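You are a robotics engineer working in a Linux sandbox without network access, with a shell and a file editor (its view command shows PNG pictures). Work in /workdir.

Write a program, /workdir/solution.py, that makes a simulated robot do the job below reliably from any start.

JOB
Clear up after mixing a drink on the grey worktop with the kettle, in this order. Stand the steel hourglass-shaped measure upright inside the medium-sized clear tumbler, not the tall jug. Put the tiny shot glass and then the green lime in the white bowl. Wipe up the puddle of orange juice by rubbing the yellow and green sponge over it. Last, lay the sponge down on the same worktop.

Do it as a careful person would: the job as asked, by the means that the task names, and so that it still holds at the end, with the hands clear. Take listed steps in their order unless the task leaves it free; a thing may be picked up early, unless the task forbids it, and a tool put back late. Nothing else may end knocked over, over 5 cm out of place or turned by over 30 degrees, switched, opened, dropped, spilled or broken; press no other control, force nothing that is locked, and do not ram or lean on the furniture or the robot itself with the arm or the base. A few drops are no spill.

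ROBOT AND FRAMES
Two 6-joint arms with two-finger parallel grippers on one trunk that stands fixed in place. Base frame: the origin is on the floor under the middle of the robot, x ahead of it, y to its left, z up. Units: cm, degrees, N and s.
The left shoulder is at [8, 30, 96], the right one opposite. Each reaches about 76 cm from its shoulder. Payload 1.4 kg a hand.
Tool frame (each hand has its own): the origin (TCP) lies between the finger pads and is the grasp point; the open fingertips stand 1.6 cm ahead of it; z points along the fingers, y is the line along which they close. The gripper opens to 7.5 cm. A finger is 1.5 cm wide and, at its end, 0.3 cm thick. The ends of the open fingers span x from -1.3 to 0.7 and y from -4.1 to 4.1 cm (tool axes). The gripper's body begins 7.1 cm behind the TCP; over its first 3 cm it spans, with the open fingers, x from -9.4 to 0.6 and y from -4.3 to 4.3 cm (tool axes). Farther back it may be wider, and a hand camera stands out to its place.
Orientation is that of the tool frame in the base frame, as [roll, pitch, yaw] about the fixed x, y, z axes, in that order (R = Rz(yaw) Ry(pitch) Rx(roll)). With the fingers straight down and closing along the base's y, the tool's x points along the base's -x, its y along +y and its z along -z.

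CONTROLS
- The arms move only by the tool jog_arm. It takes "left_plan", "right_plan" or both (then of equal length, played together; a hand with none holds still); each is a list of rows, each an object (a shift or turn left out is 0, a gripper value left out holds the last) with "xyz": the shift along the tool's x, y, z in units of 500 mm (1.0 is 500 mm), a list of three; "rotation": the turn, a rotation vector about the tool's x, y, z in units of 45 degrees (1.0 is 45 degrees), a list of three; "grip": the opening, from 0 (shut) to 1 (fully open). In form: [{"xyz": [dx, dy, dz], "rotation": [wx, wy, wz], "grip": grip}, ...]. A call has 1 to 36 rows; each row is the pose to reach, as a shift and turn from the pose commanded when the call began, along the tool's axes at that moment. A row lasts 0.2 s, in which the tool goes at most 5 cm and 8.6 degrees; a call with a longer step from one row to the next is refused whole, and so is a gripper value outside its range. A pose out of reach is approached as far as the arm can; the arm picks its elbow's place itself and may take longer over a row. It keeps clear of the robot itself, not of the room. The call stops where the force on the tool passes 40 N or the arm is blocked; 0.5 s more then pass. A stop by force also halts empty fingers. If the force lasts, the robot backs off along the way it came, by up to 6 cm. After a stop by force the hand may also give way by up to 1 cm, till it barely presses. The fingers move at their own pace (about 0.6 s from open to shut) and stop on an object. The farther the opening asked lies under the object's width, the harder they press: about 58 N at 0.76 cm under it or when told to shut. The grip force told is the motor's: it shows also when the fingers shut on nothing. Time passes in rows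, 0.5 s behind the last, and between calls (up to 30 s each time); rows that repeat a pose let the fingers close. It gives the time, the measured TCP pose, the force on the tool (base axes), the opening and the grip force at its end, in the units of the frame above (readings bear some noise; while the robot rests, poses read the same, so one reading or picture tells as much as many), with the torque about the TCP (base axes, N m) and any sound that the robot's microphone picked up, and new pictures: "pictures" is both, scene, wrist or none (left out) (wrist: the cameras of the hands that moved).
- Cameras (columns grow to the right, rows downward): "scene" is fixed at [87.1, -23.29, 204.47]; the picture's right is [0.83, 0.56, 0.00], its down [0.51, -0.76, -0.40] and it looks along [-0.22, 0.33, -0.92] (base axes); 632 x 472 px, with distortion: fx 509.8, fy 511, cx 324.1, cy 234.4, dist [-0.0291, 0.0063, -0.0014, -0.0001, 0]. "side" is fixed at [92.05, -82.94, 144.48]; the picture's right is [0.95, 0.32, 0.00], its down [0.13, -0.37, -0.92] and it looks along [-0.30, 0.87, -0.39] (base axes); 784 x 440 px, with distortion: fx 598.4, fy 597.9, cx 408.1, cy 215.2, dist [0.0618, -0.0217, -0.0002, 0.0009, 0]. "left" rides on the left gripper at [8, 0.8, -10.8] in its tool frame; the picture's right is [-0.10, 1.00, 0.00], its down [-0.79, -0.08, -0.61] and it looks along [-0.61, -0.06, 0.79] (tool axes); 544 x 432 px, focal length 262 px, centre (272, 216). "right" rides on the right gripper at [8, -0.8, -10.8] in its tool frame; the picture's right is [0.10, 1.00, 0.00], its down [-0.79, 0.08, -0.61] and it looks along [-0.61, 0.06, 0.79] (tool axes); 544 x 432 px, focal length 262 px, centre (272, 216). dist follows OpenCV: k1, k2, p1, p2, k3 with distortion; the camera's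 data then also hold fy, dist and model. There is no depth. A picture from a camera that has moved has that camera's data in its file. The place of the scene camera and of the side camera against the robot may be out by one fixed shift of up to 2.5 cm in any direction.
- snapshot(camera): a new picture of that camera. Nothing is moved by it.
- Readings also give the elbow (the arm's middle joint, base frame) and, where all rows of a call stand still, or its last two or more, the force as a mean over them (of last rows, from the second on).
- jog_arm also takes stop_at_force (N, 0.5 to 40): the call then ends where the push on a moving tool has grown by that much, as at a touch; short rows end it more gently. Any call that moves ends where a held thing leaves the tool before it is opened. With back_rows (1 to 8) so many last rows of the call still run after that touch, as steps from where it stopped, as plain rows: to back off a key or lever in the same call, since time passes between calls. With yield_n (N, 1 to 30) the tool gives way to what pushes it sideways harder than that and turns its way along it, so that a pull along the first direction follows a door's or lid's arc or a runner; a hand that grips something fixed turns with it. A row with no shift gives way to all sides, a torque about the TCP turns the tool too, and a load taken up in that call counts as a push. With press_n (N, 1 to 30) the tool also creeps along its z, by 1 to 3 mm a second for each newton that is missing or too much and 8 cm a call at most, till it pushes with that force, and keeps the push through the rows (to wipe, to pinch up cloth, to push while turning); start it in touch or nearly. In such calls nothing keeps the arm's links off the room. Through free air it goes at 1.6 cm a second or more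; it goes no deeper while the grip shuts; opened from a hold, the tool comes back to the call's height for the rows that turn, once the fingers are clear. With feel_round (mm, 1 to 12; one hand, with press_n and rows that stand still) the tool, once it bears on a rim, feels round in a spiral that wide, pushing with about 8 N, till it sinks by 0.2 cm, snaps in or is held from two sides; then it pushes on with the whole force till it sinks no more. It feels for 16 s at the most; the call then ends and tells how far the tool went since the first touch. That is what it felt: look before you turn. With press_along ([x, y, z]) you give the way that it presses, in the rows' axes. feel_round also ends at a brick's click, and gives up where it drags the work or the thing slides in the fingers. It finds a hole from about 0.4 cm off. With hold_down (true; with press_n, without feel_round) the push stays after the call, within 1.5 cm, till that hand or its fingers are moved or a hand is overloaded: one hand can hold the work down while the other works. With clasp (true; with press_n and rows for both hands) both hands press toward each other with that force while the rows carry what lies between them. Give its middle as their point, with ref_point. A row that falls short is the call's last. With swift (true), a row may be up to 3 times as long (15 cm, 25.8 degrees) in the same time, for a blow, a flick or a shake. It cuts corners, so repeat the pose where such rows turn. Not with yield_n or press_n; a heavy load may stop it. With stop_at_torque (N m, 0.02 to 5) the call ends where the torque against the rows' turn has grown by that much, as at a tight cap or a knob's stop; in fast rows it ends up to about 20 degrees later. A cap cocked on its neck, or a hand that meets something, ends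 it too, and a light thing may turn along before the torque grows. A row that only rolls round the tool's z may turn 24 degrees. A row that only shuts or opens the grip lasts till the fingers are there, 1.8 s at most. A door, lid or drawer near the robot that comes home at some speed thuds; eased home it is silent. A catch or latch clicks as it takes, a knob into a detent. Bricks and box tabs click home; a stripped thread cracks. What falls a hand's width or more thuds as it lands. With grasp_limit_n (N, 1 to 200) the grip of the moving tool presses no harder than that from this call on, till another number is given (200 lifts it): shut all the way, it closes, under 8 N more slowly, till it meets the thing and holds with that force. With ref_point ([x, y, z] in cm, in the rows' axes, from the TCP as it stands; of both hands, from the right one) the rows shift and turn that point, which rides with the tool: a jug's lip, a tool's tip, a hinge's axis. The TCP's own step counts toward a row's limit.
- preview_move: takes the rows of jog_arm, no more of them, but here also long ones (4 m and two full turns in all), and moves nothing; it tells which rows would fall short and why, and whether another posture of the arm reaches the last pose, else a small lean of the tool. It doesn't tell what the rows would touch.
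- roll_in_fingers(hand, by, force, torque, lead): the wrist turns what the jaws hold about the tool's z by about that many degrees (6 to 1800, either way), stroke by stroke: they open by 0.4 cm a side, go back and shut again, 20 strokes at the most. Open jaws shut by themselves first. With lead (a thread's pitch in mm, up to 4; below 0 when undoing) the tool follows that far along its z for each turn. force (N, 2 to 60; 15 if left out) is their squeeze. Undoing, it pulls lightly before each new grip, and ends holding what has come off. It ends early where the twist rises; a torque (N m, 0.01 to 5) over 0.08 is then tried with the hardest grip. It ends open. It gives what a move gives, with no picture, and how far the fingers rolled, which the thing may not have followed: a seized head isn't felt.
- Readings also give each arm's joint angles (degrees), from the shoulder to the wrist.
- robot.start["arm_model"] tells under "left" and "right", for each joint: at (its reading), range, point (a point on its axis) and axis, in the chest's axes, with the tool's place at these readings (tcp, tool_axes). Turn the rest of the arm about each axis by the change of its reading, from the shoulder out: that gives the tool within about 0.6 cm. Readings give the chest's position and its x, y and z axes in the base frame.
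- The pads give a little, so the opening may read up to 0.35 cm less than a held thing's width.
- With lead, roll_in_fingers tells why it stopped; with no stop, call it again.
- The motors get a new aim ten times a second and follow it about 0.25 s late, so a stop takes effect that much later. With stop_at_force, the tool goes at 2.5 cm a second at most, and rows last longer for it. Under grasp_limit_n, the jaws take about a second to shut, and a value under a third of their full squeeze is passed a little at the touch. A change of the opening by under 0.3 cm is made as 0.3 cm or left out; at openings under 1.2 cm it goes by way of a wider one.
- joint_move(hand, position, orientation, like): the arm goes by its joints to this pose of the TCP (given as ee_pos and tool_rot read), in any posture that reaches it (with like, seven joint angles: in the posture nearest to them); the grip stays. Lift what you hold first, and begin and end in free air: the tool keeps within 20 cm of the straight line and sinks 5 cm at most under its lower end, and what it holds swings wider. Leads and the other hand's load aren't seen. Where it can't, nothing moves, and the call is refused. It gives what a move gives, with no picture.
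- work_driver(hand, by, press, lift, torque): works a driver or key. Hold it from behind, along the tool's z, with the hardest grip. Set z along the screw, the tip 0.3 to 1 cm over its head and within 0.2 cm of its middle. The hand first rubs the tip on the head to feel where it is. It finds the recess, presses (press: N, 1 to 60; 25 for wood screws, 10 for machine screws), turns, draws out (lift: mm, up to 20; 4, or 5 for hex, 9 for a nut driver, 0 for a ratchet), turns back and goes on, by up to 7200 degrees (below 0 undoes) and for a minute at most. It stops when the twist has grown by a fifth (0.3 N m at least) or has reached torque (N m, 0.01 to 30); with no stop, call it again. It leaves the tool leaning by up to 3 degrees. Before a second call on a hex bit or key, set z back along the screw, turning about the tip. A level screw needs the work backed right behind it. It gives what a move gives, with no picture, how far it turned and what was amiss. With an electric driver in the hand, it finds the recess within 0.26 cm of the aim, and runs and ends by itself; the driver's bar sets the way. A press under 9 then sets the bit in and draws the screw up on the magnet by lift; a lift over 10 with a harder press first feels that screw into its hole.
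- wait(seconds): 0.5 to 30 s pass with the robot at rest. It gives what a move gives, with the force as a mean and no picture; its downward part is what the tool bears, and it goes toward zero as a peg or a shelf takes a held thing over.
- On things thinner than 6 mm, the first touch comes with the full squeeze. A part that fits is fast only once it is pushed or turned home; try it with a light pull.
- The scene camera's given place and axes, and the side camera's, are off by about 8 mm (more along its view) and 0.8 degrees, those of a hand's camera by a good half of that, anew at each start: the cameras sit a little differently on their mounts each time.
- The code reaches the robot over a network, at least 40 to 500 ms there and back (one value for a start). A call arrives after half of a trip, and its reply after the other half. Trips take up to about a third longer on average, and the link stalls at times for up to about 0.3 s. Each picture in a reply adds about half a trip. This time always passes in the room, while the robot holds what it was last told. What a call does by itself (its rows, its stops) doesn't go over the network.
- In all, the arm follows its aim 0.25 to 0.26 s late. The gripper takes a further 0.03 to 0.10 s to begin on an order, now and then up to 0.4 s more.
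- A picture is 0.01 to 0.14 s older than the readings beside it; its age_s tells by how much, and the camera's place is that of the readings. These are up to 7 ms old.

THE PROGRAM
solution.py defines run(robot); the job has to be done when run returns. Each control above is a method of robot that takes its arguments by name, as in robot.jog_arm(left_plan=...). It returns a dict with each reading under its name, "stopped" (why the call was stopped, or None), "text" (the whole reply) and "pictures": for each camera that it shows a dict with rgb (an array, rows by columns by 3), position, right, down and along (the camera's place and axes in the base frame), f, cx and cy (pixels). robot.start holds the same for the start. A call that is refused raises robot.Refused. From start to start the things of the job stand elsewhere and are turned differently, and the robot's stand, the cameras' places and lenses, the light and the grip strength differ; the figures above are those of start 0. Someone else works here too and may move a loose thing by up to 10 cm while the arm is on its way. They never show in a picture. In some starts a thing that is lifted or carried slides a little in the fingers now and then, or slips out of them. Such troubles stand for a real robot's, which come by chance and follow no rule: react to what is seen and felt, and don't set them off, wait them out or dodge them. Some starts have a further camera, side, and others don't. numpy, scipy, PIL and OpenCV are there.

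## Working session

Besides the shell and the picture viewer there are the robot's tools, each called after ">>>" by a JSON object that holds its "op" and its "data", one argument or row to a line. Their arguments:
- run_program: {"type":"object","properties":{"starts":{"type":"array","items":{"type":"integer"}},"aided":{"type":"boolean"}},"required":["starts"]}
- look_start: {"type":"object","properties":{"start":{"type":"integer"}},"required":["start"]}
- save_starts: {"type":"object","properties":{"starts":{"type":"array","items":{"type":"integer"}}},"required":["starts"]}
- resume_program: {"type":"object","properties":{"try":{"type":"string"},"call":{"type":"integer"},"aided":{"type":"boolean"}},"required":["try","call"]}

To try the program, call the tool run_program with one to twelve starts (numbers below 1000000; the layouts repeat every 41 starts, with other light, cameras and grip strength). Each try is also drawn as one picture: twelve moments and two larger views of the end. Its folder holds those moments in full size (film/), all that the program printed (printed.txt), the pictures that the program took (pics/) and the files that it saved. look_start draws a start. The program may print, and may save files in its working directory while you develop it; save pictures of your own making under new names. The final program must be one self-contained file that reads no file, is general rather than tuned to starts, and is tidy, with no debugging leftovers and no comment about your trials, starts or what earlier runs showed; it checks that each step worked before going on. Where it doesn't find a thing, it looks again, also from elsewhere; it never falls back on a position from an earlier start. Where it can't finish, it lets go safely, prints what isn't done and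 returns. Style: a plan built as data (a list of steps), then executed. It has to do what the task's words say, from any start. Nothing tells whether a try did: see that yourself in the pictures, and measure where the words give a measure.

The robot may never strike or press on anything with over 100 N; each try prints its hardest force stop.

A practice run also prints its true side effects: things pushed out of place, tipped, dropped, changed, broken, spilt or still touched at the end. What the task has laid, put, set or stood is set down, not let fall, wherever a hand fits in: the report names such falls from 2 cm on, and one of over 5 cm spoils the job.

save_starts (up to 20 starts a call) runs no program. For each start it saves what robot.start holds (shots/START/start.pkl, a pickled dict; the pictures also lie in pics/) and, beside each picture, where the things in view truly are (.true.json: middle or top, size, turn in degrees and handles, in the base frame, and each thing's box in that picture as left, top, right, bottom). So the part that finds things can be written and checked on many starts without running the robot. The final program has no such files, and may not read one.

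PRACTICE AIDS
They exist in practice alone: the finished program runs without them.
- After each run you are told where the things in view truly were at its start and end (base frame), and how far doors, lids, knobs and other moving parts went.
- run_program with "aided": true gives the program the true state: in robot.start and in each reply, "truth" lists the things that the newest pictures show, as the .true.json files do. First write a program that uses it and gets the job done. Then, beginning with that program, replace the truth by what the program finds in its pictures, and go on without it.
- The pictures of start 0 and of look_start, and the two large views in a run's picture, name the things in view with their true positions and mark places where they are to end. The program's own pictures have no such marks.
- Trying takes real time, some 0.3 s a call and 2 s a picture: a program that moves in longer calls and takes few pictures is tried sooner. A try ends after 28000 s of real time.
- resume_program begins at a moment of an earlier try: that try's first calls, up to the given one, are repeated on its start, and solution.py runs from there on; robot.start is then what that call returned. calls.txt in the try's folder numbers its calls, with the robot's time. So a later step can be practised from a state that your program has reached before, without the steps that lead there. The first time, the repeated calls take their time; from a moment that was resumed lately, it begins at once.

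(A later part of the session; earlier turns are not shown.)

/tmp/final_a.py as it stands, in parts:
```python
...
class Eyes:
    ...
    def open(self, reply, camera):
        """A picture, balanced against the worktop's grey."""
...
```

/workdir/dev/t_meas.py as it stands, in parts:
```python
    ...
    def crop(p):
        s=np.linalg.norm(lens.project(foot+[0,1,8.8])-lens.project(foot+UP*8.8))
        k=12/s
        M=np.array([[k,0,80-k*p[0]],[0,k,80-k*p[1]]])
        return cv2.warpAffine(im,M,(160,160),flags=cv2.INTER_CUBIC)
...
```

View /workdir/v/ends034.png

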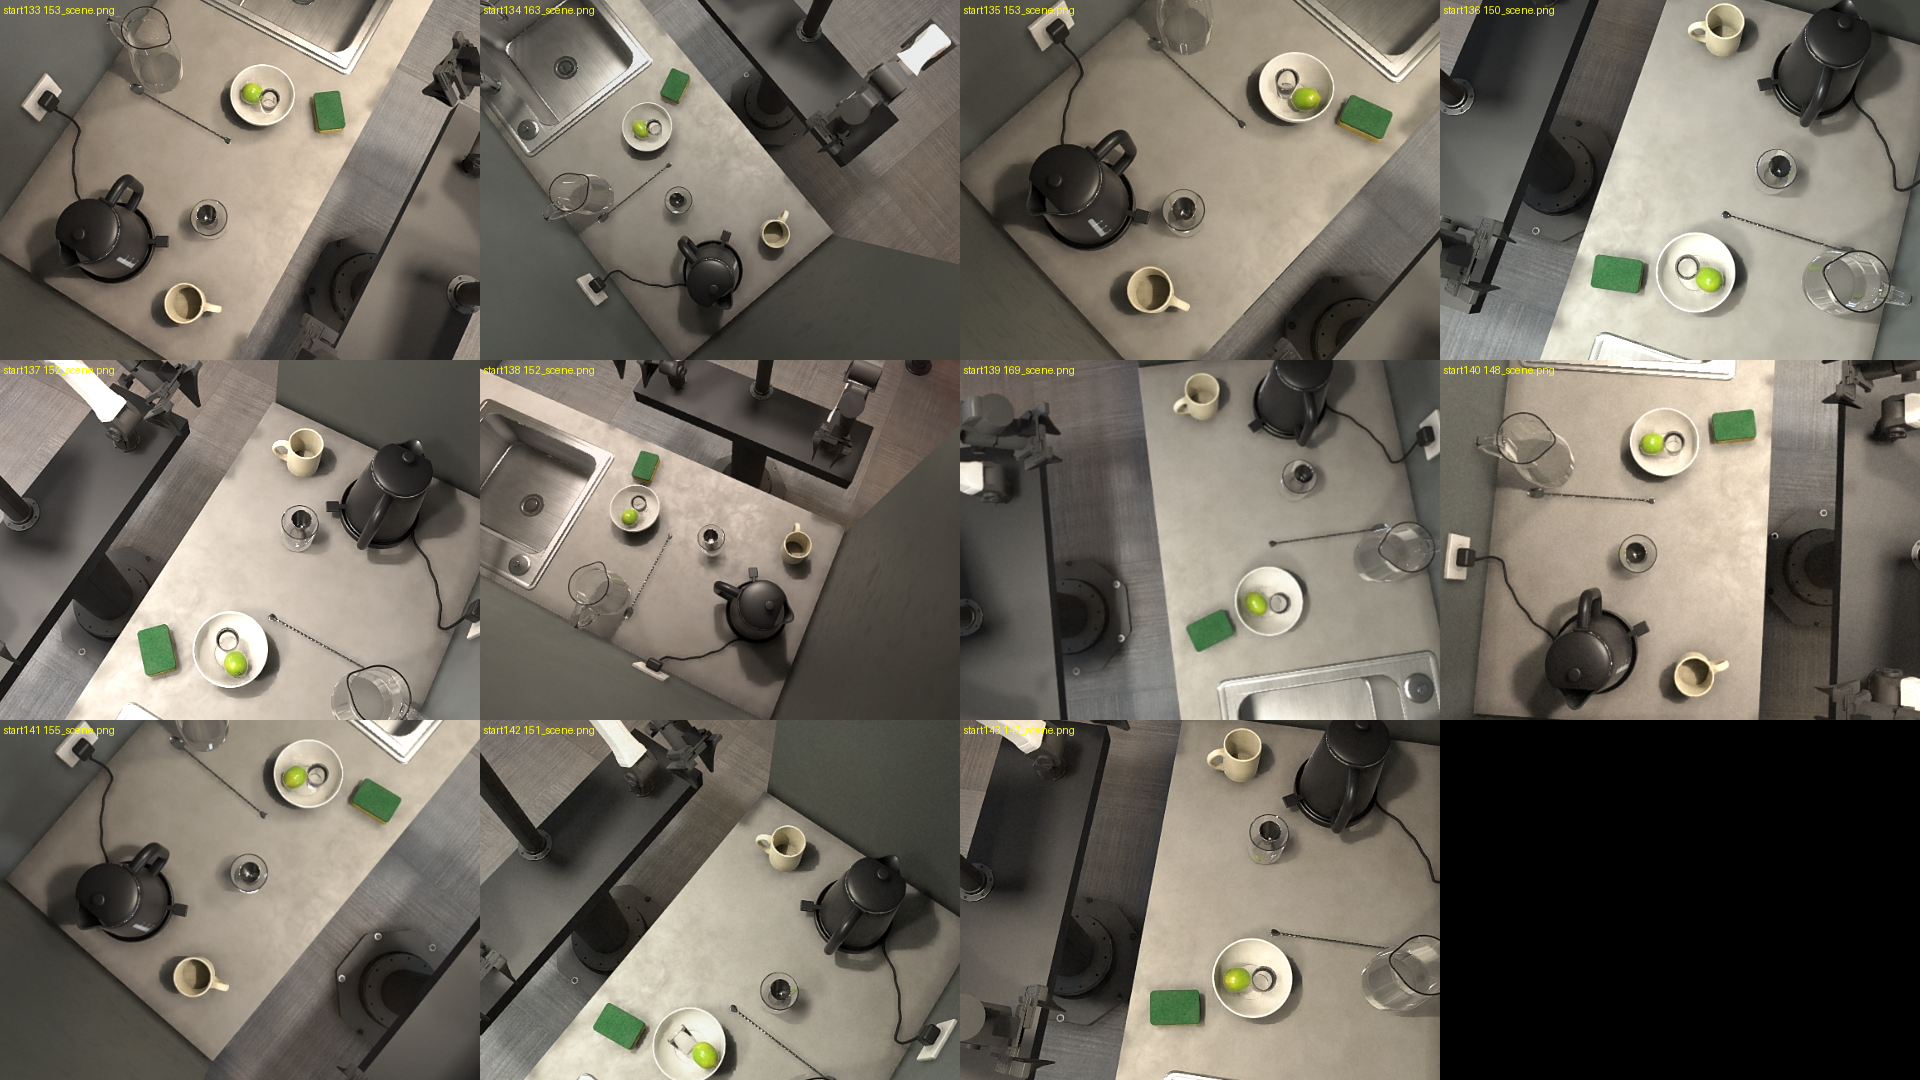

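```bash
cd /workdir; python3 - <<'E'
from PIL import Image, ImageDraw
import glob
fs=[f for f in sorted(glob.glob('runs/034_start142/pics/*.png')) if 65<=int(f.split('/')[-1][:3])<=112][:12]
im=Image.new('RGB',(4*420,3*334))
for k,f in enumerate(fs):
    a=Image.open(f).convert('RGB')
    if 'scene' in f: a=a.crop((180,300,396,472))
    a=a.resize((420,334),Image.LANCZOS); ImageDraw.Draw(a).text((4,4),f.split('/')[-1],fill=(255,255,0)); im.paste(a,((k%4)*420,(k//4)*334))
im.save('v/f142.png')
E
cmp solution.py runs/034_start142/solution.py && echo delivered==tested; grep -nE "truth|pickle|imwrite|\bopen\(|_LOG|import os" solution.py; awk 'length>120' solution.py | wc -l
```

```text
delivered==tested
0
```

View /workdir/v/f142.png

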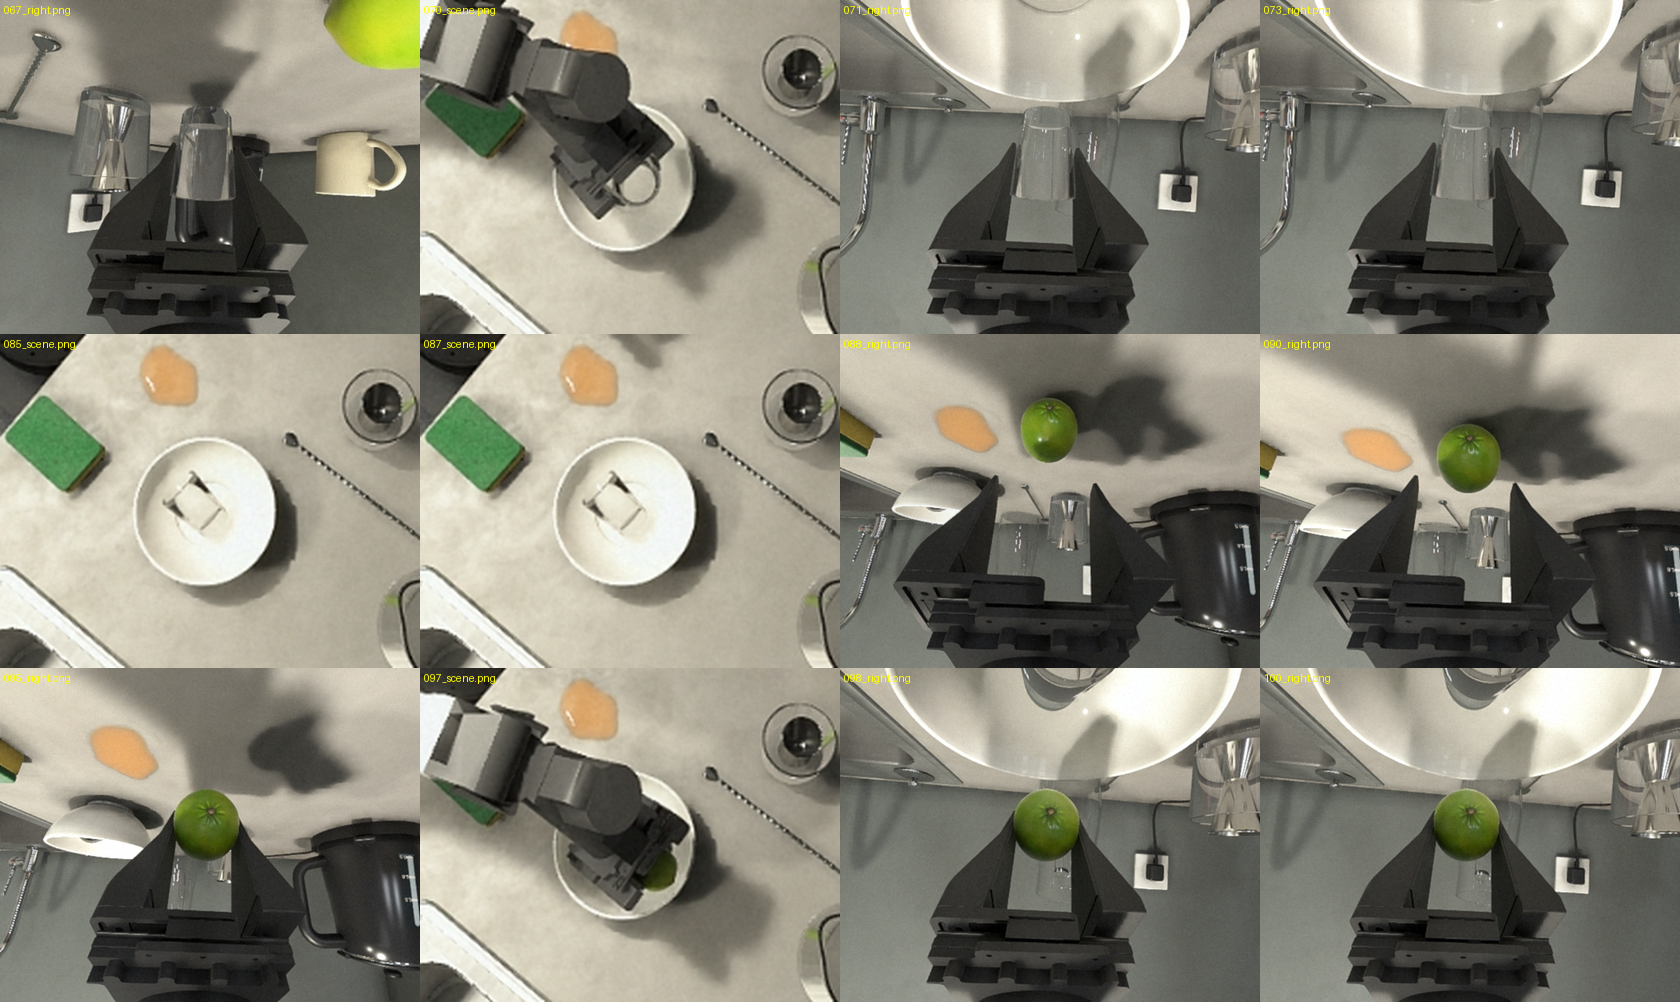

